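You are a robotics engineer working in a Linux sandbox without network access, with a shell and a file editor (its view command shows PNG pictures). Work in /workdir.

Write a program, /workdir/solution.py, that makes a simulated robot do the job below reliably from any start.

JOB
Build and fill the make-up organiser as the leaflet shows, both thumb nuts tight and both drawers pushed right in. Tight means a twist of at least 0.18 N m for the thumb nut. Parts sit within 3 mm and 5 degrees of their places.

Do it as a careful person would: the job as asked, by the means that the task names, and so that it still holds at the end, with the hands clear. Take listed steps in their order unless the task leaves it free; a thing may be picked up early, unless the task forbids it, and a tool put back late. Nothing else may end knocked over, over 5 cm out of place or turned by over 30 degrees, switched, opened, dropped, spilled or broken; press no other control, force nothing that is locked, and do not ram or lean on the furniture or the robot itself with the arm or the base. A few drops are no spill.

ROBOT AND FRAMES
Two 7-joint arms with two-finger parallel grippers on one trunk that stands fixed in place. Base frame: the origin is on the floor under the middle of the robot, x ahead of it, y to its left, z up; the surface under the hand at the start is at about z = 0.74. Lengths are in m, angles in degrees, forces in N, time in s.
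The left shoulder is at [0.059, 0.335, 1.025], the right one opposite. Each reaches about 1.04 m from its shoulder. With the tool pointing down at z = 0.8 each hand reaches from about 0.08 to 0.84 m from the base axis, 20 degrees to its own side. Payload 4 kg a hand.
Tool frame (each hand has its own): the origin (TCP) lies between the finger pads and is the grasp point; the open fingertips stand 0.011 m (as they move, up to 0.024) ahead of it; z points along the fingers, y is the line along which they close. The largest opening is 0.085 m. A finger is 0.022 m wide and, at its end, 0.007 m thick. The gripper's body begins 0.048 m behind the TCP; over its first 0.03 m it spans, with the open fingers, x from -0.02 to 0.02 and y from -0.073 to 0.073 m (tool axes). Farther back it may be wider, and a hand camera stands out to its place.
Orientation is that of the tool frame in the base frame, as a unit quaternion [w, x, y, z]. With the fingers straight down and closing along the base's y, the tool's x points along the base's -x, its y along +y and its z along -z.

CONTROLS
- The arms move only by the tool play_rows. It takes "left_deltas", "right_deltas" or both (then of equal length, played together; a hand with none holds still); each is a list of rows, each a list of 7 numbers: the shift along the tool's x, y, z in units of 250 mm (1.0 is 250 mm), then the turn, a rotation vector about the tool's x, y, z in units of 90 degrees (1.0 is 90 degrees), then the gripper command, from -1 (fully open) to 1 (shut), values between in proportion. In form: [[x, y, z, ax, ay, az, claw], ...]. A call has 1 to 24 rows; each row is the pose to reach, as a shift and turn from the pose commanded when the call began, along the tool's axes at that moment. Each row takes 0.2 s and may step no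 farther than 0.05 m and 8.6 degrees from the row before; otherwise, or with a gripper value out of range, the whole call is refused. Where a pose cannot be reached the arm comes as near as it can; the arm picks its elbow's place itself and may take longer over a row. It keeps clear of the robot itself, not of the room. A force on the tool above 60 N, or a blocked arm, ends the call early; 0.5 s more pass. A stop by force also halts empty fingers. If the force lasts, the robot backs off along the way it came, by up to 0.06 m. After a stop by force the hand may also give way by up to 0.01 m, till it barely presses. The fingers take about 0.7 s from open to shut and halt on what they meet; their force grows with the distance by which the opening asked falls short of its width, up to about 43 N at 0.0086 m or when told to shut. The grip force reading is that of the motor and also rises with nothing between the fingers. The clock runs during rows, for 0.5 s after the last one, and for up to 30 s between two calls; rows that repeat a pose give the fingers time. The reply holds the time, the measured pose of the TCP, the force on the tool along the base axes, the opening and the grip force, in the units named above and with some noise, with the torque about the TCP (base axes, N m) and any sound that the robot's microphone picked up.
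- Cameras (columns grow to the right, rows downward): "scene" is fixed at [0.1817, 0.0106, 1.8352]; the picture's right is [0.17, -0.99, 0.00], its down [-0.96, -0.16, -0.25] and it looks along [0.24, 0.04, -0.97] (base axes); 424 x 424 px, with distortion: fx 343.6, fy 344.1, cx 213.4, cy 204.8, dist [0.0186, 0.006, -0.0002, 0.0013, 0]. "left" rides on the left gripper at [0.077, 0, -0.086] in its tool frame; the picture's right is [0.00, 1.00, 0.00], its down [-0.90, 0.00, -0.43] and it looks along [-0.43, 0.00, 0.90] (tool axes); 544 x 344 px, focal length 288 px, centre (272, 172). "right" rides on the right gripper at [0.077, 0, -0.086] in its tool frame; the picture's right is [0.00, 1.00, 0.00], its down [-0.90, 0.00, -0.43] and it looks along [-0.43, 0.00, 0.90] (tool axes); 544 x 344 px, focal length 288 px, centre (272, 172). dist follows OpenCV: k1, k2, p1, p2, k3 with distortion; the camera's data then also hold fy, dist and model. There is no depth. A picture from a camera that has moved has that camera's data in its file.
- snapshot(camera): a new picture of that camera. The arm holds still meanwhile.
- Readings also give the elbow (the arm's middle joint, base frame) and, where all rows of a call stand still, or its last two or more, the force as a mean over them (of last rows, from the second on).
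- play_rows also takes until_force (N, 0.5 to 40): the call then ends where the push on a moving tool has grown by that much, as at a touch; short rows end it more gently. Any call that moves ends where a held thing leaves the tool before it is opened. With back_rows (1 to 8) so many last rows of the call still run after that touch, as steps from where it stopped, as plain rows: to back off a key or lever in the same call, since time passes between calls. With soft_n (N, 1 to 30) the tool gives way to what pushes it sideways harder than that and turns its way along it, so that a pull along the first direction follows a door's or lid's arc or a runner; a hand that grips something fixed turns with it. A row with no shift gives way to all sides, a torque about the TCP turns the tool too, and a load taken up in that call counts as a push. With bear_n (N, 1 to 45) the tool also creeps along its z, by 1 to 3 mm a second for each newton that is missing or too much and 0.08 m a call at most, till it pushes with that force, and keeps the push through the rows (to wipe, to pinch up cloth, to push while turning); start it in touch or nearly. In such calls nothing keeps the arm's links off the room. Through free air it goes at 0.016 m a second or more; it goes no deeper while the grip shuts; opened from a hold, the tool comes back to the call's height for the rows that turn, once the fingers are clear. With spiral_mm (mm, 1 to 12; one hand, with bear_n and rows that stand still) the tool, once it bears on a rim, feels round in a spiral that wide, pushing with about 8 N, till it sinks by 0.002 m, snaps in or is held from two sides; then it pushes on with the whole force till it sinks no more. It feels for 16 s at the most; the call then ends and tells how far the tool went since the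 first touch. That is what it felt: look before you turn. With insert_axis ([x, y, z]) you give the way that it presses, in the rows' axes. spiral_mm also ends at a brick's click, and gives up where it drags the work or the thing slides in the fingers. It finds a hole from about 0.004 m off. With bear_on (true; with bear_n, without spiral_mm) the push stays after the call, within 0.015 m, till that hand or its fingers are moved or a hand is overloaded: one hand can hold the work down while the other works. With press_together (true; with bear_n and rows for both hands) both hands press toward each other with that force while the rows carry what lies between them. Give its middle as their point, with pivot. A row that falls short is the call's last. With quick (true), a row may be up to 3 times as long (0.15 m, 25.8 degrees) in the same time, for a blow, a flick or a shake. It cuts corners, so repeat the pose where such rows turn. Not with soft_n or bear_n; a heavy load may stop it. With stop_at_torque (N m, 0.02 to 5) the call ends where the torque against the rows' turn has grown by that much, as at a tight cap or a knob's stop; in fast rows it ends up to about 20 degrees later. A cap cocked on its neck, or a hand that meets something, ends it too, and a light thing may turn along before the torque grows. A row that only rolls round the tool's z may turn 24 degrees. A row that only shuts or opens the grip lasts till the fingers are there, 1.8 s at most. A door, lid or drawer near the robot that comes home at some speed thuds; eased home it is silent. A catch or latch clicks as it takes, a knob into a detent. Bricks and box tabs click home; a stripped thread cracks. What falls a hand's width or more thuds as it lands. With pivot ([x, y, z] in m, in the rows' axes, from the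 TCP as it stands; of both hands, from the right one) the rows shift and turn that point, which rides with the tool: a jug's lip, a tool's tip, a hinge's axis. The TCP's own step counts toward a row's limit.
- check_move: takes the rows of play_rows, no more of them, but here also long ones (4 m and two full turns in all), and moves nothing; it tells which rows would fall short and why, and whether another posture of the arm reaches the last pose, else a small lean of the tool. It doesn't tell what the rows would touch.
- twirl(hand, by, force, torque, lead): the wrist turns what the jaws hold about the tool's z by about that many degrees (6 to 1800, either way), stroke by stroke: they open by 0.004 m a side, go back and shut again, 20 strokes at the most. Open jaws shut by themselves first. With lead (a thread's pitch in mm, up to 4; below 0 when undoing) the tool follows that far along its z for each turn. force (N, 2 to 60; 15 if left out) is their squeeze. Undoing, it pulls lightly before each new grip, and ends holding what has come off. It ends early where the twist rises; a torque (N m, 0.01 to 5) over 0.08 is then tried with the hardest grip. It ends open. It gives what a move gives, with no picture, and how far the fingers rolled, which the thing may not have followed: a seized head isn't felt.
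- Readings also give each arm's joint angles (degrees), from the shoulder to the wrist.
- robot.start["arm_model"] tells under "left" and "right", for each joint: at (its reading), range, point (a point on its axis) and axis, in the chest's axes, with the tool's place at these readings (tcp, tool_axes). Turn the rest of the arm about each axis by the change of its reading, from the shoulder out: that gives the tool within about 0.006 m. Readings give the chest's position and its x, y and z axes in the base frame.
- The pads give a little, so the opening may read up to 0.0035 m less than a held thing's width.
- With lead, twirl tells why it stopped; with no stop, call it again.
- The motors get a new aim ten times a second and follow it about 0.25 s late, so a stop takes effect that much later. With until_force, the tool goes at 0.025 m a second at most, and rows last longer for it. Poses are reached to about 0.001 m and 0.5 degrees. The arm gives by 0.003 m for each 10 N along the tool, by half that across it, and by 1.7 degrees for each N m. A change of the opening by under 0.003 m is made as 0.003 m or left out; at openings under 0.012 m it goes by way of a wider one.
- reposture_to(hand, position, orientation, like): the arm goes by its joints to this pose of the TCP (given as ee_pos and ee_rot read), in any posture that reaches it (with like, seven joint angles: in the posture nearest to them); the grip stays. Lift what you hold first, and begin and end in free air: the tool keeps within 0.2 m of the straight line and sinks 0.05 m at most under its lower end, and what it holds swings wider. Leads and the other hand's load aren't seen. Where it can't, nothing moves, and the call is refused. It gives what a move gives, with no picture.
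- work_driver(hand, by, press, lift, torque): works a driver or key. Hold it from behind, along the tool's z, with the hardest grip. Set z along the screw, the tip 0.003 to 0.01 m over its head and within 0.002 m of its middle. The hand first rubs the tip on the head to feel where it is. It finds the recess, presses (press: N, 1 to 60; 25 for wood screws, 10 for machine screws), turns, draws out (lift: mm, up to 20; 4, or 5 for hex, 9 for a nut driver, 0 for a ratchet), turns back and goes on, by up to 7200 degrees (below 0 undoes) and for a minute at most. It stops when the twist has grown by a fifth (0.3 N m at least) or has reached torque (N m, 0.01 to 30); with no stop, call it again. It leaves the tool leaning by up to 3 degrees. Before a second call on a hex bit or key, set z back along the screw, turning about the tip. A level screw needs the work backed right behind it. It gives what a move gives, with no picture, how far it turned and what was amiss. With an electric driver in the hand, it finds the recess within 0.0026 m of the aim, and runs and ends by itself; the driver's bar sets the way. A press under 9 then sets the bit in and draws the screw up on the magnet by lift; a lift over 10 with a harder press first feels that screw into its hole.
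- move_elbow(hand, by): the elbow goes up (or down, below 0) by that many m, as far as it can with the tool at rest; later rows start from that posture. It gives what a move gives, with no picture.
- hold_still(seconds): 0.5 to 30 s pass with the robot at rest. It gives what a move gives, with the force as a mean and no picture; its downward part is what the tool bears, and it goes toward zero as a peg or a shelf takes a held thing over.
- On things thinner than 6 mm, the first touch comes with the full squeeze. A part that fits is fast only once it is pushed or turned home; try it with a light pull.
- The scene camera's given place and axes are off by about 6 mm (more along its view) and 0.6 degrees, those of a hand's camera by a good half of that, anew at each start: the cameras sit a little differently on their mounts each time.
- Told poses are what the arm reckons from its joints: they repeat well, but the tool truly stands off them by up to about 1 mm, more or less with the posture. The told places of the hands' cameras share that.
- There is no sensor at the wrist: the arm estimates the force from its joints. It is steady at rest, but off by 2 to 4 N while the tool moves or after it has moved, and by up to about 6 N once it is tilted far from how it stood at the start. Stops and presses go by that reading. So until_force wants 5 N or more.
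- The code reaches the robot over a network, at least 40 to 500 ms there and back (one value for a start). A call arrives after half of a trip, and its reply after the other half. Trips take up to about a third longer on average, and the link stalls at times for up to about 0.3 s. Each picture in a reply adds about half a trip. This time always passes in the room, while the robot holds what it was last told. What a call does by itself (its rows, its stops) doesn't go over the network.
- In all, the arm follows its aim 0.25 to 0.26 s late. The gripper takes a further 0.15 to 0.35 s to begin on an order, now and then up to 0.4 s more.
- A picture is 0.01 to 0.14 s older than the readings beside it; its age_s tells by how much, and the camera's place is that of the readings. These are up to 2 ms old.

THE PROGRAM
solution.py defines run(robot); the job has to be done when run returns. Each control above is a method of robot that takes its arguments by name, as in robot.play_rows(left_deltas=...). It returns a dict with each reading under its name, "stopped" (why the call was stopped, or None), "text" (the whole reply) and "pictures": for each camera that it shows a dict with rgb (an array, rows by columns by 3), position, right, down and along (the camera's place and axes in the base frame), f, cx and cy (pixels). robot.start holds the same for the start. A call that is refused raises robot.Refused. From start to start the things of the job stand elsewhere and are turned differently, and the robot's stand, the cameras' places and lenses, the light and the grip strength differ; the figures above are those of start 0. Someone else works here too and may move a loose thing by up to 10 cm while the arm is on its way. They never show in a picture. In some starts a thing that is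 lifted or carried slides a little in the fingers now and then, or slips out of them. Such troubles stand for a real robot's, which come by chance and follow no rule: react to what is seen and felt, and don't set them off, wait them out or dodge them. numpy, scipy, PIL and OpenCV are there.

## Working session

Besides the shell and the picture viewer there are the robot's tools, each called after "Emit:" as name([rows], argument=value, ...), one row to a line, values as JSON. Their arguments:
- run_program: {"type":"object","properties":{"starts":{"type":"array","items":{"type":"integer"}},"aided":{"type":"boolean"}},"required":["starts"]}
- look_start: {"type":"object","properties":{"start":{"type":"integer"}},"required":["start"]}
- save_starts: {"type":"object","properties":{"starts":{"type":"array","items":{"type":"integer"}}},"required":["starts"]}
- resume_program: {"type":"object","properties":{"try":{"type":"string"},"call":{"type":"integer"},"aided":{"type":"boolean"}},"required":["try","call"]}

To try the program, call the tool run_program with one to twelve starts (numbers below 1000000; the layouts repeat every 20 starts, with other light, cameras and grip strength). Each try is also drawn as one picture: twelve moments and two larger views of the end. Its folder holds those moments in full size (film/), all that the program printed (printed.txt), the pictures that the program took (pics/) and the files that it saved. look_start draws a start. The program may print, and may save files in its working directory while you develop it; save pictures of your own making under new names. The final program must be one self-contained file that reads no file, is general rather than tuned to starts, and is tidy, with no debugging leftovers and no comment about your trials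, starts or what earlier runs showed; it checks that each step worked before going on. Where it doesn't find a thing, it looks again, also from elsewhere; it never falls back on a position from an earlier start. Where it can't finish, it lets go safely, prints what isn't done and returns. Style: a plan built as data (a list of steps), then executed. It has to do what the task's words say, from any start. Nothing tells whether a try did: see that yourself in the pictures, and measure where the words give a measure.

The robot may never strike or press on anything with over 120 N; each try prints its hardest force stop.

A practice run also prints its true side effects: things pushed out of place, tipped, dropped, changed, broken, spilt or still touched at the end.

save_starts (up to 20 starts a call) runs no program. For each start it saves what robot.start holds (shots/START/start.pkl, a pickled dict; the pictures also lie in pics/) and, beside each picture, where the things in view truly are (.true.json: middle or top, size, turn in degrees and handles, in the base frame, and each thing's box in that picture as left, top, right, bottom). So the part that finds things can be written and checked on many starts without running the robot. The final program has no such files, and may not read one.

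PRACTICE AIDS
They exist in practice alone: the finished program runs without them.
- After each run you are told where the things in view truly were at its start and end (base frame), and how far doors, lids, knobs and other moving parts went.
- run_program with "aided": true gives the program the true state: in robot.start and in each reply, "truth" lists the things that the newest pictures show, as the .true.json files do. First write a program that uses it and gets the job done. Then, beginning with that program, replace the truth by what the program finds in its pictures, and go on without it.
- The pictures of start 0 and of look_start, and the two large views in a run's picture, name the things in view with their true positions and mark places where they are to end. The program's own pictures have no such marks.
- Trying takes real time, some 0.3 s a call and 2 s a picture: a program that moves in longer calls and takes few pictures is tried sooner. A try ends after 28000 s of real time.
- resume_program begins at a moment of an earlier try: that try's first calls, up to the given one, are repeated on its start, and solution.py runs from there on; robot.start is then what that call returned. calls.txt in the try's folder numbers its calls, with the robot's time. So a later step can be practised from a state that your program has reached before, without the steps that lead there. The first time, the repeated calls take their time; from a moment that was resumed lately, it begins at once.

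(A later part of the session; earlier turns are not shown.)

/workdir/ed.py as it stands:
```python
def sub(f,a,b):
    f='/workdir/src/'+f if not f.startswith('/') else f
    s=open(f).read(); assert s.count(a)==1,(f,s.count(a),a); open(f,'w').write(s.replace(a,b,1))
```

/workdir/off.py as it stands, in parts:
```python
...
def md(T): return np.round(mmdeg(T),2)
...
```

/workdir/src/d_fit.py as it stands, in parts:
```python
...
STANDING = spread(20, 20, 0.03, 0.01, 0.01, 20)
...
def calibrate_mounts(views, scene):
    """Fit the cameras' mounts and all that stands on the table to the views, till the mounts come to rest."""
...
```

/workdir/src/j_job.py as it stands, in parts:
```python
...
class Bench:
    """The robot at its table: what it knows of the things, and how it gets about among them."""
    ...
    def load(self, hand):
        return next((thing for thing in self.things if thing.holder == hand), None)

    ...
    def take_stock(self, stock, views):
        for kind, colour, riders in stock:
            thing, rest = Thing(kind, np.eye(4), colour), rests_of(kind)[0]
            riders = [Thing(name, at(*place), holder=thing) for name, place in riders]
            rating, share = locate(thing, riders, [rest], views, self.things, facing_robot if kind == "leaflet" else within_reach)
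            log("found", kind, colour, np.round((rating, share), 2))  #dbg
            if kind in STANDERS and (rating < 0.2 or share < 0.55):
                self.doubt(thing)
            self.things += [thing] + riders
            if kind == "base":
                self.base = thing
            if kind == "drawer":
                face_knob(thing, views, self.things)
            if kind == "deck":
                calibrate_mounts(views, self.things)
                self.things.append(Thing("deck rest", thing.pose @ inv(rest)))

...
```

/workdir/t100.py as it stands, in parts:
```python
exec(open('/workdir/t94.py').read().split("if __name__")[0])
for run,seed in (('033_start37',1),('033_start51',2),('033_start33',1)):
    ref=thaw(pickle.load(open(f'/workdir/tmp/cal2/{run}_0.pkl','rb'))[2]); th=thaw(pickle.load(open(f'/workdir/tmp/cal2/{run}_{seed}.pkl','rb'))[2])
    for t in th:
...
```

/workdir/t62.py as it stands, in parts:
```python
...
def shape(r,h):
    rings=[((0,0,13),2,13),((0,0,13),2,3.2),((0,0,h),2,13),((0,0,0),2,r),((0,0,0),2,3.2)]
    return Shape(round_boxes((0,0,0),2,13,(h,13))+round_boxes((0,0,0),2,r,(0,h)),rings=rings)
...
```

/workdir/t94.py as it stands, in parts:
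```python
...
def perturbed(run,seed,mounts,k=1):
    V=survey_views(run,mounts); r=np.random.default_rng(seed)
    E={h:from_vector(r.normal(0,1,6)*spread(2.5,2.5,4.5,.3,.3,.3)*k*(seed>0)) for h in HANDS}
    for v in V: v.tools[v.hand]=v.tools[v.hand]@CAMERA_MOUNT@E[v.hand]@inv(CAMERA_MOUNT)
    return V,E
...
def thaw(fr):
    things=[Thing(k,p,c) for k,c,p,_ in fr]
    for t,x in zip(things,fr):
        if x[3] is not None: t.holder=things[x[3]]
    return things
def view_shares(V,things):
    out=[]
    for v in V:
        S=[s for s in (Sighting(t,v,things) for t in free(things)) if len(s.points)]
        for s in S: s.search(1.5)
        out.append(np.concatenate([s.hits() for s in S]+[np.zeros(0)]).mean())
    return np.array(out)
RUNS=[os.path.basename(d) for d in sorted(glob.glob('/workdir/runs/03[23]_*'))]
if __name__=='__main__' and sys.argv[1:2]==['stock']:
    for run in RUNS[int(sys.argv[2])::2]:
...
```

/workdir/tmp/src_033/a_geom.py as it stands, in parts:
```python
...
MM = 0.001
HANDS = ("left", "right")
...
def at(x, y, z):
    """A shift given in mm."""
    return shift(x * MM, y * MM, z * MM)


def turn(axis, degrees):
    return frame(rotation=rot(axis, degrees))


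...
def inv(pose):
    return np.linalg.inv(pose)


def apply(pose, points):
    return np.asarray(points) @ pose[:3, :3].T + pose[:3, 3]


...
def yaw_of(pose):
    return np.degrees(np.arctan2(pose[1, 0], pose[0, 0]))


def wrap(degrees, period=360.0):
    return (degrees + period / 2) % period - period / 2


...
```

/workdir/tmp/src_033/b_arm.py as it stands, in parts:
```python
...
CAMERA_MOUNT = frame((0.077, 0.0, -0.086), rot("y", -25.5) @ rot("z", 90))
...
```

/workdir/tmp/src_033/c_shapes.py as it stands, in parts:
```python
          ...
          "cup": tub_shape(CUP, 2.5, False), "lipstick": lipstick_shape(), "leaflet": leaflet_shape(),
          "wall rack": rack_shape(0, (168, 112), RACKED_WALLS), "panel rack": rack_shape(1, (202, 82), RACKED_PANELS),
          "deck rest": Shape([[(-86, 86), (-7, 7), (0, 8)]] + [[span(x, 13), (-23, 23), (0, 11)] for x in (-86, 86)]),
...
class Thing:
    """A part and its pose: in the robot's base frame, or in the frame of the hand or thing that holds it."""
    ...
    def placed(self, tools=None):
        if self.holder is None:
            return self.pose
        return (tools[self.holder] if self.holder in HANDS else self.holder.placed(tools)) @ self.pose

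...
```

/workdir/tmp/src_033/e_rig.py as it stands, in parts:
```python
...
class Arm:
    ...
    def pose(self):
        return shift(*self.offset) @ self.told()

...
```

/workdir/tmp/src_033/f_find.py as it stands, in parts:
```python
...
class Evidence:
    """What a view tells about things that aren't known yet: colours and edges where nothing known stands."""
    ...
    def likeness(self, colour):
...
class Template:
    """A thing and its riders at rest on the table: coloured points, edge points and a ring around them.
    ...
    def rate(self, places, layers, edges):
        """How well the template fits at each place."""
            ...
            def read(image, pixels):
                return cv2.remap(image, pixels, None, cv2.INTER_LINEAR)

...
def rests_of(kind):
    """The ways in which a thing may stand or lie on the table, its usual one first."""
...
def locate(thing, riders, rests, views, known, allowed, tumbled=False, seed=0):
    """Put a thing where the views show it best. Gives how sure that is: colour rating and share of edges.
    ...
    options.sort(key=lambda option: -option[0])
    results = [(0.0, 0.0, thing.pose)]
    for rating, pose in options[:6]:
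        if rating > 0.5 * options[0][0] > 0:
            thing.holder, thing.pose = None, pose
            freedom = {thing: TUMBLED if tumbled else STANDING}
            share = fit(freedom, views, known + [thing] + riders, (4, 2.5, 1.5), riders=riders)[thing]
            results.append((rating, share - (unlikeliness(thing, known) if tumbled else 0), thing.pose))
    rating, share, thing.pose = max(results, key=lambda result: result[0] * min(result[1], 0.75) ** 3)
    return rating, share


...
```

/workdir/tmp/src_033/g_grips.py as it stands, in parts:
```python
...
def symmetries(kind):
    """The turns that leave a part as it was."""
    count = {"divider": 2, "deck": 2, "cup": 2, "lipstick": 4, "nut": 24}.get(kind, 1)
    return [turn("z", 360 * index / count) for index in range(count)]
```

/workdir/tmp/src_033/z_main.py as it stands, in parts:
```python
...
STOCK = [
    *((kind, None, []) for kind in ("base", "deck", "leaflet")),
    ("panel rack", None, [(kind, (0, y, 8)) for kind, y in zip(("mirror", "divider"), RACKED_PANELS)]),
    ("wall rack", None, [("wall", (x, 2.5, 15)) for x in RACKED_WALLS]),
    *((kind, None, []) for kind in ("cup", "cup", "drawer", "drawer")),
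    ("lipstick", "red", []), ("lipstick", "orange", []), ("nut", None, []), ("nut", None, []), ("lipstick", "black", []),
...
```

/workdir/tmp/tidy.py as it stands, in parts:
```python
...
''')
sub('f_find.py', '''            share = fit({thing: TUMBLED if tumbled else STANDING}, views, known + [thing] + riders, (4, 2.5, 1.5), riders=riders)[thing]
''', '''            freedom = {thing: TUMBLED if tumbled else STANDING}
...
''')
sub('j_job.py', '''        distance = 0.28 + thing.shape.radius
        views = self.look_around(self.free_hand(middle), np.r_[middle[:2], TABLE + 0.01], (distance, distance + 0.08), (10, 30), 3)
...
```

```bash
cd /workdir && cat > t101.py <<'EOF'
exec(open('/workdir/t94.py').read().split("if __name__")[0])
run,seed='033_start51',2
s=seed*1000+RUNS.index(run)
mounts={h:CAMERA_MOUNT.copy() for h in HANDS}; V,E=perturbed(run,s,mounts)
b=Bench.__new__(Bench); b.things=[]; b.doubted=[]; b.take_stock(STOCK[:3],V[:12])
_fit=fit
def fit(fr,*a,**k):
    t=list(fr)[0]; p=md(t.pose); r=_fit(fr,*a,**k); print('   fit',p[[0,1,5]],md(t.pose)[[0,1,5]],round(r[t],2)); return r
_s=Template.search
def search(self,*a):
    r=_s(self,*a); print('  ratings',[(round(x,2),round(yaw_of(p))) for x,p in r]); return r
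Template.search=search
for sd in range(4):
    thing=Thing('panel rack',np.eye(4)); riders=[Thing(n,at(*p),holder=thing) for n,p in STOCK[3][2]]
    print(sd,locate(thing,riders,[rests_of('panel rack')[0]],V[:12],b.things,within_reach,seed=sd),md(thing.pose))
EOF
OMP_NUM_THREADS=1 python t101.py | sed 's/np.float64//g'
```

```text
  ratings [((0.45), 3), ((0.45), -177), ((0.23), 3), ((0.23), -177), ((0.22), 3), ((0.2), -174), ((0.2), -164), ((0.19), -10), ((0.17), 170), ((0.15), 17)]
   fit [475.18 -96.3    3.36] [473.75 -97.04   3.41] 0.8
   fit [ 475.18  -96.3  -176.64] [ 473.7   -97.09 -176.54] 0.92
   fit [436.26 -98.74   3.12] [435.45 -99.2    3.31] 0.46
   fit [ 436.26  -98.74 -176.88] [ 436.57  -99.46 -176.54] 0.43
0 ((0.4530791331239341), (0.8004649360712902)) [473.75 -97.04 740.    -0.    -0.     3.41]
  ratings [((0.42), -176), ((0.41), 4), ((0.22), 4), ((0.21), -177), ((0.2), 3), ((0.19), -9), ((0.19), -175), ((0.19), 171), ((0.18), -164), ((0.17), 17)]
   fit [ 472.07  -98.04 -176.14] [ 473.71  -97.1  -176.54] 0.92
   fit [473.01 -97.69   3.89] [473.76 -97.04   3.41] 0.8
   fit [512.06 -96.35   4.31] [513.39 -94.99   3.7 ] 0.39
   fit [ 428.21  -99.9  -176.82] [ 429.8   -99.62 -176.66] 0.45
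1 ((0.42421538075324394), (0.9243604004449388)) [ 473.71  -97.1   740.      0.      0.01 -176.54]
  ratings [((0.47), 4), ((0.4), -177), ((0.24), 3), ((0.22), 3), ((0.2), -178), ((0.19), -160), ((0.18), -11), ((0.17), 19), ((0.17), 172), ((0.17), -175)]
   fit [476.04 -97.24   3.55] [473.77 -97.04   3.41] 0.8
   fit [ 476.85  -97.5  -176.69] [ 473.72  -97.1  -176.53] 0.92
   fit [435.91 -99.03   3.33] [435.59 -99.16   3.3 ] 0.45
2 ((0.4701491538314821), (0.7992233009708738)) [473.77 -97.04 740.    -0.    -0.     3.41]
  ratings [((0.43), -176), ((0.42), 3), ((0.22), -177), ((0.22), 5), ((0.21), 3), ((0.19), -175), ((0.18), -163), ((0.17), -10), ((0.17), 172), ((0.16), 20)]
   fit [ 474.34  -97.49 -176.25] [ 473.71  -97.1  -176.54] 0.93
   fit [474.38 -96.93   2.68] [473.75 -97.03   3.41] 0.8
   fit [ 432.24  -99.85 -176.65] [ 431.17  -99.78 -176.57] 0.44
   fit [510.52 -95.88   5.1 ] [512.07 -95.05   3.7 ] 0.39
   fit [434.73 -99.46   3.15] [432.78 -99.4    3.29] 0.45
3 ((0.4269639690212944), (0.9251297257227576)) [ 473.71  -97.1   740.      0.      0.01 -176.54]
```

```bash
cd /workdir && cat > t102.py <<'EOF'
exec(open('/workdir/t94.py').read().split("if __name__")[0])
for run in RUNS[int(sys.argv[1])::2]:
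    s,mounts,fr,_=pickle.load(open(f'/workdir/tmp/cal2/{run}_0.pkl','rb')); V,E=perturbed(run,0,mounts); things=thaw(fr); line=run
    for kind in ('base','panel rack','wall rack'):
        t=next(t for t in things if t.kind==kind); riders=[o for o in things if o.holder is t]; known=things[:things.index(t)]
        rest=rests_of(kind)[0]; tp=Template(t,riders,rest,np.random.default_rng(0))
        ev=[Evidence(v,known) for v in V[:12]]; layers=[(e,{c:e.likeness(c) for c in sorted(set(tp.colours))}) for e in ev]
        p0=t.pose; line+=f' | {kind[:5]}'
        for flip in (0,180):
            t.pose=p0@turn('z',flip); sh=fit({t:STANDING},V[:12],known+[t]+riders,(4,2.5,1.5),riders=riders)[t]
            r=tp.rate(np.array([[*t.pose[:2,3],np.radians(yaw_of(t.pose)),0,0,0]]),layers,True)[0]
            line+=f'  {r:.2f}/{sh:.2f}'
        t.pose=p0
    print(line,flush=True)
EOF
export OMP_NUM_THREADS=1; (python t102.py 0 > tmp/c0.txt 2>&1 &); python t102.py 1 > tmp/c1.txt 2>&1; sleep 8; sort tmp/c0.txt tmp/c1.txt
```

```text
032_start102 | base  0.73/0.95  0.57/0.59 | panel  0.44/0.88  0.32/0.74 | wall   0.47/0.90  0.13/0.39
032_start103 | base  0.73/0.97  0.57/0.63 | panel  0.44/0.87  0.34/0.76 | wall   0.56/0.95  0.18/0.45
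032_start84 | base  0.75/0.98  0.54/0.56 | panel  0.40/0.90  0.37/0.79 | wall   0.49/0.92  0.22/0.44
032_start85 | base  0.69/0.98  0.58/0.66 | panel  0.51/0.95  0.46/0.83 | wall   0.36/0.96  0.20/0.54
032_start86 | base  0.66/0.98  0.57/0.63 | panel  0.50/0.93  0.46/0.78 | wall   0.44/0.96  0.18/0.46
032_start87 | base  0.62/0.96  0.45/0.62 | panel  0.41/0.84  0.31/0.73 | wall   0.45/0.90  0.15/0.37
032_start88 | base  0.71/0.98  0.59/0.62 | panel  0.49/0.93  0.35/0.79 | wall   0.46/0.94  0.15/0.42
032_start89 | base  0.73/0.98  0.57/0.62 | panel  0.49/0.94  0.36/0.78 | wall   0.47/0.96  0.16/0.47
032_start90 | base  0.71/0.94  0.56/0.57 | panel  0.46/0.86  0.40/0.68 | wall   0.45/0.93  0.16/0.43
032_start91 | base  0.72/0.96  0.54/0.59 | panel  0.45/0.92  0.45/0.80 | wall   0.46/0.96  0.24/0.54
032_start95 | base  0.70/0.99  0.51/0.61 | panel  0.42/0.86  0.35/0.73 | wall   0.60/0.93  0.26/0.47
032_start99 | base  0.73/0.98  0.57/0.61 | panel  0.46/0.90  0.42/0.74 | wall   0.46/0.91  0.15/0.42
033_start33 | base  0.72/0.96  0.53/0.62 | panel  0.46/0.92  0.43/0.75 | wall   0.56/0.94  0.16/0.47
033_start37 | base  0.74/0.97  0.54/0.59 | panel  0.44/0.90  0.30/0.77 | wall   0.50/0.91  0.14/0.44
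033_start40 | base  0.73/0.98  0.53/0.65 | panel  0.46/0.93  0.44/0.81 | wall   0.45/0.96  0.24/0.58
033_start41 | base  0.74/0.98  0.53/0.60 | panel  0.47/0.93  0.38/0.76 | wall   0.48/0.94  0.21/0.43
033_start42 | base  0.73/0.96  0.57/0.61 | panel  0.45/0.94  0.33/0.78 | wall   0.52/0.96  0.20/0.44
033_start46 | base  0.64/0.98  0.56/0.65 | panel  0.48/0.93  0.42/0.79 | wall   0.45/0.97  0.18/0.47
033_start51 | base  0.71/0.96  0.51/0.58 | panel  0.46/0.92  0.45/0.80 | wall   0.43/0.96  0.21/0.55
033_start52 | base  0.71/0.97  0.56/0.64 | panel  0.49/0.91  0.44/0.75 | wall   0.42/0.95  0.14/0.47
033_start54 | base  0.68/0.96  0.53/0.58 | panel  0.48/0.87  0.39/0.69 | wall   0.44/0.88  0.17/0.38
033_start55 | base  0.70/0.99  0.53/0.60 | panel  0.42/0.87  0.33/0.76 | wall   0.60/0.96  0.24/0.57
033_start56 | base  0.73/0.98  0.56/0.62 | panel  0.48/0.93  0.36/0.80 | wall   0.48/0.95  0.18/0.42
033_start58 | base  0.74/0.98  0.58/0.63 | panel  0.47/0.93  0.35/0.80 | wall   0.49/0.94  0.22/0.48
```

```bash
cd /workdir && cat > tmp/e.py <<'EOF'
from ed import sub
sub('f_find.py', '''key=lambda result: result[0] * min(result[1], 0.75) ** 3)''', '''key=lambda result: result[0] * min(result[1], 1 if riders else 0.75) ** 3)''')
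sub('j_job.py', '''            if kind == "base":
                self.base = thing
''', '''            if kind == "base":
                self.base = thing
                calibrate_mounts(views, self.things)
''')
EOF
PYTHONPATH=/workdir python tmp/e.py; sed -n 210,230p src/j_job.py
cat > t103.py <<'EOF'
exec(open('/workdir/t94.py').read().split("if __name__")[0])
_fit=fit; N=[0]
def fit(*a,**k):
    N[0]+=k.get('calibrate',False); return _fit(*a,**k)
def probe(m): return apply(m,[(0,0,.15),(0,0,.45),(.15,0,.3)])
mid=lambda t:apply(t.placed(),t.shape.middle)
for run in RUNS[int(sys.argv[1])::2]:
    _,ref,fr,_=pickle.load(open(f'/workdir/tmp/cal2/{run}_0.pkl','rb')); refth=thaw(fr)
    for seed in map(int,sys.argv[2:]):
        s=seed and seed*1000+RUNS.index(run); t0=time.time(); N[0]=0
        mounts={h:CAMERA_MOUNT.copy() for h in HANDS}; V,E=perturbed(run,s,mounts)
        b=Bench.__new__(Bench); b.things=[]; b.doubted=[]; b.take_stock(STOCK,V[:12]); n1=N[0]
        calibrate_mounts(V,b.things); sh=view_shares(V,b.things)
        m2={h:CAMERA_MOUNT@E[h]@inv(CAMERA_MOUNT)@mounts[h] for h in HANDS}
        d=max(np.abs(probe(m2[h])-probe(ref[h])).max()/MM for h in HANDS); off=[]
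        for t in b.things:
            o=min((o for o in refth if (o.kind,o.colour)==(t.kind,t.colour)),key=lambda o:np.linalg.norm(mid(t)-mid(o)))
            e=np.linalg.norm(mid(t)-mid(o))/MM; y=abs(wrap(yaw_of(t.placed())-yaw_of(o.placed()),360/len(symmetries(t.kind)) if t.kind!='deck rest' else 180))
            if e>2 or (y>3 and t.kind!='nut'): off.append(f'{t.kind} {t.colour} {e:.1f}mm {y:.0f}deg')
        print(run,seed,'doubts',[t.kind for t in b.doubted],'rounds',n1,N[0]-n1,f'share {sh.mean():.2f} {sh.min():.2f} err {d:.1f}',off,flush=True)
EOF
export OMP_NUM_THREADS=1; (nohup python t103.py 0 1 2 3 > tmp/c0.txt 2>&1 &); (nohup python t103.py 1 1 2 3 > tmp/c1.txt 2>&1 &) ; sleep 540; cat tmp/c0.txt tmp/c1.txt | wc -l;  sort tmp/c0.txt tmp/c1.txt | grep -v "doubts \[\].*err 0.[0-3] \[\]"
```

```text
    def take_stock(self, stock, views):
        for kind, colour, riders in stock:
            thing, rest = Thing(kind, np.eye(4), colour), rests_of(kind)[0]
            riders = [Thing(name, at(*place), holder=thing) for name, place in riders]
            rating, share = locate(thing, riders, [rest], views, self.things, facing_robot if kind == "leaflet" else within_reach)
            log("found", kind, colour, np.round((rating, share), 2))  #dbg
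            if kind in STANDERS and (rating < 0.2 or share < 0.55):
                self.doubt(thing)
            self.things += [thing] + riders
            if kind == "base":
                self.base = thing
                calibrate_mounts(views, self.things)
            if kind == "drawer":
                face_knob(thing, views, self.things)
            if kind == "deck":
                calibrate_mounts(views, self.things)
                self.things.append(Thing("deck rest", thing.pose @ inv(rest)))

    def refind(self, thing):
        """Look again for a thing: around where it was, then all over the table. Gives the views, and whether they show it."""
        last, riders = thing.pose, self.riders(thing)
22
032_start102 2 doubts [] rounds 4 2 share 0.90 0.77 err 0.1 ['lipstick black 0.6mm 3deg']
032_start84 1 doubts ['lipstick'] rounds 4 2 share 0.92 0.70 err 0.2 []
```

```bash
cd /workdir && sleep 575; cat tmp/c0.txt tmp/c1.txt | wc -l
```

```text
49
```

```bash
cd /workdir && for i in $(seq 114); do pgrep -f t103.py >/dev/null || break; sleep 5; done; cat tmp/c0.txt tmp/c1.txt | wc -l;  sort tmp/c0.txt tmp/c1.txt | grep -v "doubts \[\].*err 0.[0-3] \[\]"
```

```text
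72
032_start102 2 doubts [] rounds 4 2 share 0.90 0.77 err 0.1 ['lipstick black 0.6mm 3deg']
032_start84 1 doubts ['lipstick'] rounds 4 2 share 0.92 0.70 err 0.2 []
033_start33 1 doubts [] rounds 5 2 share 0.94 0.81 err 0.1 ['drawer green 3.1mm 0deg']
033_start33 2 doubts [] rounds 5 2 share 0.94 0.81 err 0.1 ['drawer green 3.2mm 0deg', 'drawer green 2.8mm 0deg']
033_start40 2 doubts [] rounds 4 2 share 0.94 0.87 err 0.0 ['wall rack oak 1033.5mm 74deg', 'wall white 932.6mm 74deg', 'wall white 958.2mm 74deg', 'wall white 985.0mm 74deg', 'wall white 1012.8mm 74deg']
033_start51 1 doubts [] rounds 5 2 share 0.92 0.76 err 0.1 ['wall rack oak 1067.4mm 61deg', 'wall white 956.4mm 61deg', 'wall white 989.1mm 61deg', 'wall white 1022.6mm 61deg', 'wall white 1056.6mm 61deg']
033_start54 2 doubts [] rounds 4 2 share 0.88 0.76 err 0.1 ['lipstick orange 0.5mm 4deg']
033_start54 3 doubts [] rounds 4 2 share 0.88 0.75 err 0.1 ['lipstick orange 0.5mm 4deg']
```

```bash
cd /workdir && cat > t104.py <<'EOF'
exec(open('/workdir/t94.py').read().split("if __name__")[0])
run,seed=sys.argv[1],int(sys.argv[2])
s=seed*1000+RUNS.index(run)
mounts={h:CAMERA_MOUNT.copy() for h in HANDS}; V,E=perturbed(run,s,mounts)
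b=Bench.__new__(Bench); b.things=[]; b.doubted=[]; b.take_stock(STOCK[:4],V[:12])
_fit=fit
def fit(fr,*a,**k):
    t=list(fr)[0]; p=md(t.pose); r=_fit(fr,*a,**k)
    if VERB: print('   fit',p[[0,1,5]],md(t.pose)[[0,1,5]],round(r[t],2))
    return r
_s=Template.search
def search(self,*a):
    r=_s(self,*a)
    if VERB: print('  ratings',[(round(float(x),2),*np.round(p[:2,3],2).tolist(),round(yaw_of(p))) for x,p in r])
    return r
Template.search=search
for sd in range(8):
    VERB=sd==0
    thing=Thing('wall rack',np.eye(4)); riders=[Thing(n,at(*p),holder=thing) for n,p in STOCK[4][2]]
    print(sd,np.round(locate(thing,riders,[rests_of('wall rack')[0]],V[:12],b.things,within_reach,seed=sd),2),md(thing.pose)[[0,1,5]])
EOF
export OMP_NUM_THREADS=1; (python t104.py 033_start40 2 > tmp/c0.txt 2>&1 &); python t104.py 033_start51 1 > tmp/c1.txt 2>&1; sleep 5; cat tmp/c0.txt tmp/c1.txt
```

```text
  ratings [(0.14, 0.83, -0.54, -35), (0.14, 0.86, -0.53, -30), (0.13, 0.86, -0.54, -13), (0.13, 0.77, -0.54, -36), (0.13, 0.8, -0.55, -27), (0.13, 0.88, -0.52, -19), (0.13, 0.88, -0.49, 1), (0.13, 0.82, -0.57, -26), (0.13, 0.83, -0.54, -12), (0.12, 0.77, -0.57, -30)]
   fit [ 828.57 -540.82  -35.34] [ 827.22 -541.53  -35.03] 0.06
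   fit [ 857.21 -534.62  -29.7 ] [ 854.81 -535.52  -26.61] 0.06
   fit [ 863.93 -540.24  -12.94] [ 862.57 -545.68  -19.1 ] 0.05
   fit [ 770.68 -542.67  -35.57] [ 771.48 -541.06  -34.83] 0.07
   fit [ 795.59 -549.53  -27.39] [ 796.41 -549.12  -28.4 ] 0.06
   fit [ 875.72 -515.55  -19.08] [ 879.64 -512.09  -18.09] 0.08
0 [0.13 0.08] [ 879.64 -512.09  -18.09]
1 [0.46 0.96] [523.07 457.83 -92.22]
2 [0.41 0.96] [523.06 457.86 -92.21]
3 [0.47 0.96] [523.11 457.84 -92.21]
4 [0.43 0.96] [521.5  458.76 -92.2 ]
5 [0.44 0.96] [523.13 457.85 -92.21]
6 [0.48 0.96] [523.1  457.84 -92.21]
7 [0.42 0.96] [522.89 457.45 -92.14]
  ratings [(0.12, 0.8, -0.55, -33), (0.12, 0.86, -0.54, -29), (0.12, 0.81, -0.54, -21), (0.12, 0.77, -0.54, -35), (0.12, 0.87, -0.54, -12), (0.12, 0.82, -0.57, -26), (0.12, 0.84, -0.54, -17), (0.12, 0.82, -0.57, 86), (0.12, 0.84, -0.56, -34), (0.11, 0.78, -0.54, -12)]
   fit [ 802.45 -545.01  -33.04] [ 802.97 -543.69  -31.79] 0.04
   fit [ 856.68 -536.72  -29.13] [ 857.27 -541.71  -31.29] 0.05
   fit [ 811.73 -536.62  -20.75] [ 810.52 -535.18  -19.22] 0.03
   fit [ 772.86 -544.9   -34.82] [ 774.6  -545.79  -36.15] 0.04
   fit [ 868.43 -541.01  -11.66] [ 866.86 -543.71   -5.45] 0.02
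   fit [ 819.25 -567.48  -26.17] [ 820.21 -567.78  -27.8 ] 0.03
0 [0.12 0.05] [ 857.27 -541.71  -31.29]
1 [0.44 0.96] [489.22 460.23 -91.89]
2 [0.39 0.95] [489.21 460.23 -91.9 ]
3 [0.45 0.96] [489.32 460.22 -91.89]
4 [0.12 0.07] [ 773.38 -570.69   88.41]
5 [0.45 0.96] [489.24 460.22 -91.9 ]
6 [0.49 0.95] [489.22 460.24 -91.89]
7 [0.42 0.95] [489.24 460.22 -91.9 ]
```

```bash
cd /workdir && ls && wc -l src/*.py && cat src/f_find.py
```

```text
__pycache__
dev_kin.py
devlib.py
dry.py
dump.py
e1.py
e2.py
e3.py
ed.py
ends.py
ends2.py
ev.sh
exp_lib.py
exp_main.py
lg.sh
lint.py
mk.py
mkdrop.py
mont.py
mv.py
mv2.py
off.py
pics
pp.py
rect.py
runs
shots
solution.py
src
start0
summ.py
t1.py
t10.py
t100.py
t101.py
t102.py
t103.py
t104.py
t11.py
t12.py
t13.py
t14.py
t15.py
t16.py
t17.py
t18.py
t19.py
t2.py
t20.py
t21.py
t22.py
t23.py
t24.py
t25.py
t26.py
t27.py
t28.py
t29.py
t3.py
t30.py
t31.py
t32.py
t33.py
t34.py
t35.py
t36.py
t37.py
t38.py
t39.py
t4.py
t40.py
t41.py
t42.py
t43.py
t44.py
t45.py
t46.py
t47.py
t48.py
t49.py
t5.py
t50.py
t51.py
t52.py
t53.py
t54.py
t55.py
t56.py
t57.py
t58.py
t59.py
t6.py
t60.py
t61.py
t62.py
t63.py
t64.py
t65.py
t66.py
t67.py
t68.py
t69.py
t7.py
t70.py
t71.py
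t72.py
t73.py
t74.py
t75.py
t76.py
t77.py
t78.py
t8.py
t80.py
t81.py
t82.py
t83.py
t84.py
t85.py
t9.py
t90.py
t91.py
t92.py
t93.py
t94.py
t95.py
t96.py
t97.py
t98.py
t99.py
tmp
tr.sh
vw.py
x1.py
x2.py
x3.py
x4.py
x5.py
x6.py
x7.py
x8.py
   100 src/a_geom.py
    62 src/b_arm.py
   302 src/c_shapes.py
   298 src/d_fit.py
   164 src/e_rig.py
   346 src/f_find.py
   165 src/g_grips.py
   376 src/h_plan.py
   543 src/j_job.py
   487 src/k_fitting.py
    41 src/z_main.py
  2884 total


# ---------------------------------------------------------------- finding parts on the table

# Ranges of hue (degrees), saturation and brightness, all against the table's grey.
COLOURS = {"pine": ((55, 75), (0.11, 0.40), (1.0, 9)), "oak": ((52, 72), (0.14, 0.42), (0.35, 1.7)),
           "cherry": ((41, 57), (0.12, 0.38), (0.7, 9)), "pink": ((5, 43), (0.07, 0.32), (0.5, 9)),
           "green": ((140, 215), (0.04, 0.4), (0.3, 9)), "purple": ((262, 318), (0.06, 0.5), (0.2, 9)),
           "gold": ((60, 95), (0.15, 0.8), (0.3, 9)), "brass": ((67, 95), (0.27, 0.8), (0.3, 9)),
           "red": ((15, 37), (0.30, 2), (0.5, 9)),
           "orange": ((43, 60), (0.28, 0.8), (0.6, 9)), "white": ((-20, 380), (-1, 0.11), (1.3, 9)),
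           "black": ((-20, 380), (-1, 0.2), (-1, 0.72))}
GOLD_END = 0.030
SHADOWY = 0.25


def within(values, limits, softness):
    return np.clip(np.minimum(values - limits[0], limits[1] - values) / softness + 0.5, 0, 1)


def silhouette(view, pose, shape, mask, near=0.02):
    """Clear the mask where a shape stands in the view."""
    for box in shape.boxes:
        local = apply(inv(view.camera()) @ pose, np.stack(np.meshgrid(*box), -1).reshape(-1, 3))
        ahead, behind = local[local[:, 2] > near], local[local[:, 2] <= near]
        cuts = [a + (b - a) * (a[2] - near) / (a[2] - b[2]) for a in ahead for b in behind]
        if len(ahead):
            corners = np.round(view.pixels(np.vstack([ahead] + cuts))).astype(np.int32)
            cv2.fillConvexPoly(mask, cv2.convexHull(corners), 0)


class Evidence:
    """What a view tells about things that aren't known yet: colours and edges where nothing known stands."""

    def __init__(self, view, known):
        self.view = view
        self.open = np.ones(view.rgb.shape[:2], np.uint8)
        for hand in HANDS:
            silhouette(view, view.tools[hand], view.grippers[hand], self.open)
        for thing in known:
            silhouette(view, thing.placed(view.tools), thing.shape, self.open)
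        self.open = cv2.erode(self.open, np.ones((5, 5)), borderValue=0)
        pixels = view.smooth[::4, ::4].reshape(-1, 3) + 1
        level = pixels.mean(1)
        greys = pixels[(np.abs(pixels / level[:, None] - 1).max(1) < 0.2) & (level > 50) & (level < 170)]
        red, green, blue = np.moveaxis(view.smooth / (np.median(greys, 0) if len(greys) else 95.0), 2, 0)
        across, up = red - green, (red + green - 2 * blue) / np.sqrt(3)
        self.hue = np.degrees(np.arctan2(up, across)) % 360
        self.saturation = np.hypot(across, up) / (red + green + blue + 0.1)
        self.brightness = np.maximum(np.maximum(red, green), blue)
        tone = np.sqrt(view.smooth + 15)
        along_x, along_y = (cv2.Sobel(tone, cv2.CV_32F, *order) / 8 for order in ((1, 0), (0, 1)))
        self.tensor = cv2.GaussianBlur(np.dstack([(along_x ** 2).sum(2), (along_x * along_y).sum(2),
                                                  (along_y ** 2).sum(2)]), (0, 0), 1.0)

    def likeness(self, colour):
        hue, saturation, brightness = COLOURS[colour]
        around = 1
        if colour == "black":
            around = np.where(self.open, np.minimum(self.brightness, 1.2), 0.85).astype(np.float32)
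            around = cv2.morphologyEx(around, cv2.MORPH_CLOSE, np.ones((25, 25))) + 0.01
        return (within(self.hue, hue, 6) * within(self.saturation, saturation, 0.04)
                * within(self.brightness / around, brightness, 0.2) * self.open).astype(np.float32)


def paints(thing, count, random):
    """Points on a thing, and the colour of each."""
    points = thing.shape.surface(0.004)
    if thing.kind == "wall" and thing.holder:
        points = points[points[:, 2] > np.where(points[:, 1] < -0.002, DECK_Z - 1, WALL_TOP - 1) * MM]
    if thing.kind == "leaflet":
        points = points[(points[:, 1] == 0) & (points[:, 2] < 0.12)]
    gold = (thing.kind == "lipstick") & (points[:, 2] < GOLD_END)
    gold |= (thing.kind == "drawer") & (points[:, 1] < -DRAWER[1] / 2 * MM - 0.004)
    chance = np.where(gold, 0.25 / max(gold.sum(), 1), 0.75 / (~gold).sum())
    drawn = random.choice(len(points), count, p=chance / chance.sum())
    return points[drawn], np.where(gold[drawn], "gold", thing.colour)


class Template:
    """A thing and its riders at rest on the table: coloured points, edge points and a ring around them.

    Its places are rows of x, y, yaw, the height of its lowest point, and tilts about x and y (m and radians).
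    """

    def __init__(self, thing, riders, rest, random):
        family = [(thing, rest)] + [(rider, rest @ rider.pose) for rider in riders]
        painted = [paints(member, 64 // len(family), random) if member.colour else (np.zeros((0, 3)), [])
                   for member, _ in family]
        self.points = np.vstack([apply(pose, points) for (_, pose), (points, _) in zip(family, painted)])
        self.colours = np.concatenate([colours for _, colours in painted])
        edges = np.vstack([np.c_[apply(pose, member.shape.points), member.shape.tangents @ pose[:3, :3].T]
                           for member, pose in family])
        edges = edges[random.choice(len(edges), 80)]
        self.edges, self.tangents = edges[:, :3], edges[:, 3:]
        corners = np.vstack([apply(pose, member.shape.surface(0.02)) for member, pose in family])
        self.low, self.high = corners.min(0), corners.max(0)
        low, high = self.low - 0.012, self.high + 0.012
        self.reach = np.linalg.norm(high[:2] - low[:2]) / 2
        self.ring = np.array([(*(low + (high - low) * share)[:2], 0) for t in np.arange(6) / 6
                              for share in ((t, 0, 0), (1, t, 0), (1 - t, 1, 0), (0, 1 - t, 0))])

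    def poses(self, places):
        poses = np.tile(np.eye(4), (len(places), 1, 1))
        poses[:, :3, :3] = Rotation.from_euler("zxy", places[:, (2, 4, 5)]).as_matrix()
        lowest = np.minimum(poses[:, 2, :3] * self.low, poses[:, 2, :3] * self.high).sum(1) - self.low[2]
        poses[:, :3, 3] = np.c_[places[:, :2], TABLE + np.abs(places[:, 3]) - lowest]
        return poses

    def rate(self, places, layers, edges):
        """How well the template fits at each place."""
        poses = self.poses(places)
        sums, weights = np.zeros((3, len(places))), np.zeros((3, len(places)))
        for evidence, likeness in layers:
            view, known = evidence.view, evidence.open.astype(np.float32)
            relative = (inv(view.camera()) @ poses)[:, :3].astype(np.float32)
            origins = relative[:, :, 3]
            near = view.inside(view.pixels(origins), -view.focal * self.reach / np.maximum(origins[:, 2:], 0.05))
            if not near.any():
                continue
            relative = relative[near]

            def seen(points):
                local = relative @ np.c_[points, np.ones(len(points))].T.astype(np.float32)
                return view.pixels(local.transpose(0, 2, 1)).astype(np.float32)

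            def read(image, pixels):
                return cv2.remap(image, pixels, None, cv2.INTER_LINEAR)

            inner, ring = seen(self.points), seen(self.ring)
            ring[self.shadowed(-np.einsum("nij,ni->nj", relative[:, :, :3], relative[:, :, 3]))] = -9
            for colour, image in likeness.items():
                sums[0, near] += read(image, inner[:, self.colours == colour]).sum(1) / len(self.points)
            sums[1, near] += np.max([read(image, ring) * (SHADOWY if colour == "black" else 1)
                                     for colour, image in likeness.items()], 0).mean(1)
            weights[0, near] += read(known, inner).mean(1)
            weights[1, near] += read(known, ring).mean(1)
            if edges:
                at = seen(self.edges)
                dx, dy = np.moveaxis(unit(seen(self.edges + 0.001 * self.tangents) - at), 2, 0)
                xx, xy, yy = np.moveaxis(read(evidence.tensor, at), 2, 0)
                across = xx * dy * dy - 2 * xy * dx * dy + yy * dx * dx
                counted = read(known, at)
                sums[2, near] += (np.maximum(2 * across - xx - yy, 0) / (xx + yy + 0.03) * counted).mean(1)
                weights[2, near] += counted.mean(1)
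        colour, spill, edge = sums / (weights + [[0.8], [0.05], [0.4]])
        return (colour - spill) * (0.2 + edge if edges else 1)

    def shadowed(self, eyes):
        """Which of the ring's points the thing itself may hide from each eye."""
        ray = eyes[:, None, :2] - self.ring[:, :2] + 1e-9
        first, second = ((side[:2] - self.ring[:, :2]) / ray for side in (self.low, self.high))
        enter, leave = np.minimum(first, second).max(2), np.maximum(first, second).min(2)
        return (leave > np.maximum(enter, 0)) & (enter * eyes[:, 2:] < self.high[2])

    def guesses(self, layers, count, tumbled, random):
        """Places at which some point of the template lies on a pixel of its colour."""
        places = []
        for evidence, likeness in layers:
            camera = evidence.view.camera()
            for colour, image in likeness.items():
                blobs = (image > 0.4).astype(np.uint8)
                _, labels, sizes, _ = cv2.connectedComponentsWithStats(blobs)
                rows, columns = np.nonzero(blobs & (sizes[labels, 4] > 8))
                if not len(rows):
                    continue
                chance = sizes[labels[rows, columns], 4] ** -0.6
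                drawn = random.choice(len(rows), count // len(layers) // len(likeness), p=chance / chance.sum())
                rays = np.c_[(np.c_[columns, rows][drawn] - evidence.view.centre) / evidence.view.focal, np.ones(len(drawn))]
                rays = rays @ camera[:3, :3].T
                drafts = random.normal(0, 1, (len(drawn), 6)) * (0, 0, 100, *np.multiply(tumbled, (0.03, 0.9, 0.9)))
                points = np.c_[random.choice(self.points[self.colours == colour], len(drawn)), np.ones(len(drawn))]
                points = np.einsum("nij,nj->ni", self.poses(drafts), points)
                hits = camera[:3, 3] + rays * (points[:, 2:3] - camera[2, 3]) / np.minimum(rays[:, 2:], -0.05)
                places.append(np.c_[hits[:, :2] - points[:, :2], drafts[:, 2:]])
        return np.vstack(places + [np.zeros((0, 6))])

    def search(self, layers, allowed, tumbled, random):
        """The likeliest poses with their ratings, found by scattering ever less around the best so far."""
        places = self.guesses(layers, 40000, tumbled, random)
        places = random.permutation(places[allowed(places)])[:8000]
        if not len(places):
            return []
        scale = np.array([1, 1, 1 / self.reach, 1, 1.5 / self.reach, 1.5 / self.reach])
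        stages = 24 if tumbled else 10
        for stage, scatter in enumerate(np.geomspace(0.25 * self.reach, 0.001, stages)):
            ratings, best = self.rate(places, layers, stage >= 0.2 * stages), []
            ratings[~allowed(places)] = -1
            while len(best) < (40 if stage < 0.4 * stages else 10) and ratings.max() > -1:
                best.append((ratings.max(), places[ratings.argmax()]))
                away = places - best[-1][1]
                away[:, 2] = wrap(away[:, 2], 2 * np.pi)
                ratings[np.linalg.norm(away / scale, axis=1) < 0.004 + 0.2 * self.reach] = -1
            places = np.array([place for _, place in best])
            young = np.repeat(places, 50 if tumbled else 25, 0)
            young += random.normal(0, scatter, young.shape) * scale * (1, 1, 1, tumbled, tumbled, tumbled)
            places = np.vstack([places, places + (0, 0, np.pi, 0, 0, 0), young])
        return [(rating, self.poses(place[None])[0]) for rating, place in best]


def rests_of(kind):
    """The ways in which a thing may stand or lie on the table, its usual one first."""
    turns = {"wall": [("y", 90), ("y", -90)], "mirror": [("x", 90), ("x", -90)], "divider": [("x", 90)],
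             "nut": [("x", 0), ("x", 180), ("x", 90)], "lipstick": [("x", 0), ("x", 90)], "cup": [("x", 0), ("x", 90), ("y", 90)],
             "drawer": [("x", 0), ("x", 180), ("x", -90), ("y", 90), ("y", -90)]}.get(kind, [("x", 0)])
    surfaces = [apply(turn(*each), SHAPES[kind].surface()) for each in turns]
    rests = [shift(*-points.mean(0)[:2], -points[:, 2].min()) @ turn(*each) for each, points in zip(turns, surfaces)]
    return {"base": [at(0, 0, BASE_TOP)], "deck": [at(0, 0, 11)] + rests, "leaflet": [turn("x", -28)]}.get(kind, rests)


def vacant(points, things):
    """Which of these places on the table (x, y) aren't taken by one of the things."""
    free = np.ones(len(points), bool)
    for thing in things:
        local = apply(inv(thing.placed()), np.c_[points, np.full(len(points), TABLE + 0.01)])
        free &= ~((local[:, :2] > thing.shape.low[:2] - 0.006) & (local[:, :2] < thing.shape.high[:2] + 0.006)
                  & (np.abs(local[:, 2:]) < 0.2)).all(1)
    return free


def unlikeliness(thing, others):
    """A penalty for a pose that reaches into the table or into one of the others, or that touches none of them."""
    bodies = [(TABLE_TOP, shift(z=TABLE))] + [(other.shape, other.placed()) for other in others]
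    gap = min(separation(thing.shape, thing.pose[None], *body)[0] for body in bodies)
    return np.clip(50 * abs(gap) - 0.15, 0, 0.3)


def locate(thing, riders, rests, views, known, allowed, tumbled=False, seed=0):
    """Put a thing where the views show it best. Gives how sure that is: colour rating and share of edges.

    A tumbled thing may lie tilted, and on top of others.
    """
    random = np.random.default_rng(seed)
    masks = [other for other in known if not tumbled or other.kind in ("leaflet", "lipstick") or other.colour == thing.colour]
    evidences = [Evidence(view, masks) for view in views]
    colours = {"gold", *(member.colour for member in [thing] + riders)}
    likeness = [{colour: evidence.likeness("brass" if tumbled and colour == "gold" else colour) for colour in colours}
                for evidence in evidences]
    standing = [other for other in known if other.holder is None and not tumbled]
    options = []
    for rest in rests:
        template = Template(thing, riders, rest, random)
        layers = [(evidence, {colour: images[colour] for colour in sorted(set(template.colours))})
                  for evidence, images in zip(evidences, likeness)]
        found = template.search(layers, lambda places: allowed(places) & vacant(places[:, :2], standing), tumbled, random)
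        options += [(rating * (1 if rest is rests[0] else 0.8), pose @ rest) for rating, pose in found]
    options.sort(key=lambda option: -option[0])
    results = [(0.0, 0.0, thing.pose)]
    for rating, pose in options[:6]:
        if rating > 0.5 * options[0][0] > 0:
            thing.holder, thing.pose = None, pose
            freedom = {thing: TUMBLED if tumbled else STANDING}
            share = fit(freedom, views, known + [thing] + riders, (4, 2.5, 1.5), riders=riders)[thing]
            results.append((rating, share - (unlikeliness(thing, known) if tumbled else 0), thing.pose))
    rating, share, thing.pose = max(results, key=lambda result: result[0] * min(result[1], 1 if riders else 0.75) ** 3)
    return rating, share


def relocate(thing, riders, last, views, known, allowed):
    """Find a thing that was last known at a pose: there or straight below, else on the table, else on top of others.

    Tells whether it was found.
    """
    scene, rests = known + [thing] + riders, rests_of(thing.kind)
    height = apply(last, thing.shape.corners)[:, 2].min() - TABLE if thing.kind in PARTS else 0
    starts = nearby(last) + [moved(last, -depth * UP) for depth in np.arange(0.003, height + 0.002, 0.003)]
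    starts.sort(key=lambda start: -edge_share(thing, start, views, scene, 3))
    share = best_fit(thing, starts[:9], JOLTED if height > 0.003 else SLID, views, scene, riders=riders)
    outcomes = [(share * in_sight(thing, views, scene) - 0.1, thing.pose)]
    log("   below", round(share, 2), md(inv(last) @ thing.pose))  #dbg
    for seed, tumbled in enumerate([False] + [thing.kind in PARTS] * 4):
        if max(share for share, _ in outcomes) < 0.72:
            rating, share = locate(thing, riders, rests, views, known, allowed, tumbled, seed)
            outcomes.append((share * (rating > 0.17 and in_sight(thing, views, scene)) - 0.08 * tumbled, thing.pose))
            log("   located", tumbled, round(rating, 2), round(share, 2), md(thing.pose))  #dbg
    share, thing.pose = max(outcomes, key=lambda outcome: outcome[0])
    return share > 0.55


def mouth_votes(tub, views, scene):
    """Above 0 where views show a bright rim at a tub's mouth or none at its bottom; below 0 where they show the opposite."""
    (width, depth, height), votes = TUBS[tub.kind], 0
    for view, (level, sign) in product(views, ((height, 1), (0, -1))):
        pose, eye = tub.placed(view.tools), view.camera()[:3, 3]
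        rim, inside = (apply(pose, MM * np.vstack([np.linspace(*side, 10) for side in level_loop(
            0, 0, width - 2 * inset, depth - 2 * inset, level, 7 - inset)])) for inset in (1.3, 5.5))
        facing = sign * unit(eye - rim.mean(0)) @ pose[:3, 2]
        shown = view.inside(view.project(rim)) & ~hidden(inside, eye, view.blockers(scene, tub))
        if facing > 0.3 and shown.mean() > 0.4:
            tones = [np.log(sample(view.smooth, view.project(points[shown])).sum(1) + 30) for points in (rim, inside)]
            votes += sign * facing ** 2 * np.clip(8 * np.median(tones[0] - tones[1]) - 1.3, -1, 1)
    return votes


def glass_votes(mirror, views, scene):
    """Above 0 where views show the mirror panel's disc grey in front or pink behind; the glass may mirror pink, too."""
    votes = 0
    for view in views:
        pose, eye = mirror.placed(view.tools), view.camera()[:3, 3]
        facing = unit(apply(pose, (0, 0, 0.12)) - eye) @ pose[:3, 1]
        disc = apply(pose, MM * np.array(list(product(range(-28, 29, 8), [-4 * np.sign(facing)], range(98, 155, 8)))))
        shown = view.inside(view.project(disc)) & ~hidden(disc, eye, view.blockers(scene, mirror))
        if abs(facing) > 0.25 and shown.mean() > 0.3:
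            red, green, blue = sample(view.smooth, view.project(disc[shown])).T
            pinkness = np.median((red + blue - 2 * green) / (red + green + blue + 30))
            votes += facing * np.clip((0.1 - pinkness) / 0.02, -0.5, 2)
    return votes


def face_knob(drawer, views, scene):
    """Turn a drawer's pose half round where views show the gold of its knob at the back rather than in front."""
    votes = 0
    for view, sign in product(views, (1, -1)):
        eye = view.camera()[:3, 3]
        spots = apply(drawer.placed(view.tools) @ at(0, -sign * (DRAWER[1] + KNOB_LENGTH) / 2, KNOB_Z),
                      MM * np.array(list(product((-3, 3), repeat=3))))
        shown = view.inside(view.project(spots)) & ~hidden(spots + 0.014 * unit(eye - spots), eye, view.blockers(scene, drawer))
        red, green, blue = sample(view.smooth, view.project(spots)).T
        votes += sign * (shown * np.clip(10 * (red - blue) / (red + green + blue + 30) - 1.8, -0.3, 1)).mean()
    log("   knob", round(votes, 1))  #dbg
    if votes < -0.3:
        drawer.pose = drawer.pose @ turn("z", 180)


def edge_votes(thing, views, scene):
    """Grows with the number of a thing's edge points that the views show, and falls with those that they lack."""
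    sightings = [sighting for sighting in (Sighting(thing, view, scene) for view in views) if len(sighting.points)]
    for sighting in sightings:
        sighting.search(round(3 * sighting.grain) / 2)
    return sum((1.4 * sighting.hits() - 0.4).sum() for sighting in sightings) / 12


def reversal(thing):
    """The change of pose that leaves a thing's outline as it is, but has it the wrong way round."""
    return turn("z", 180) if thing.kind == "mirror" else shift(z=thing.shape.high[2]) @ turn("y", 180)


def way_round_votes(thing, views, scene):
    """Above 0 where views show a thing the way round that it is taken to be; below -1 where they clearly don't."""
    pose, votes = thing.pose, []
    for start in (pose, pose @ reversal(thing)):
        best_fit(thing, nearby(start), JOLTED, views, scene)
        votes.append({"mirror": glass_votes, "nut": edge_votes}.get(thing.kind, mouth_votes)(thing, views, scene))
    thing.pose = pose
    log("   way up", thing.kind, len(views), np.round(votes, 1))  #dbg
    return votes[0] - votes[1]
```

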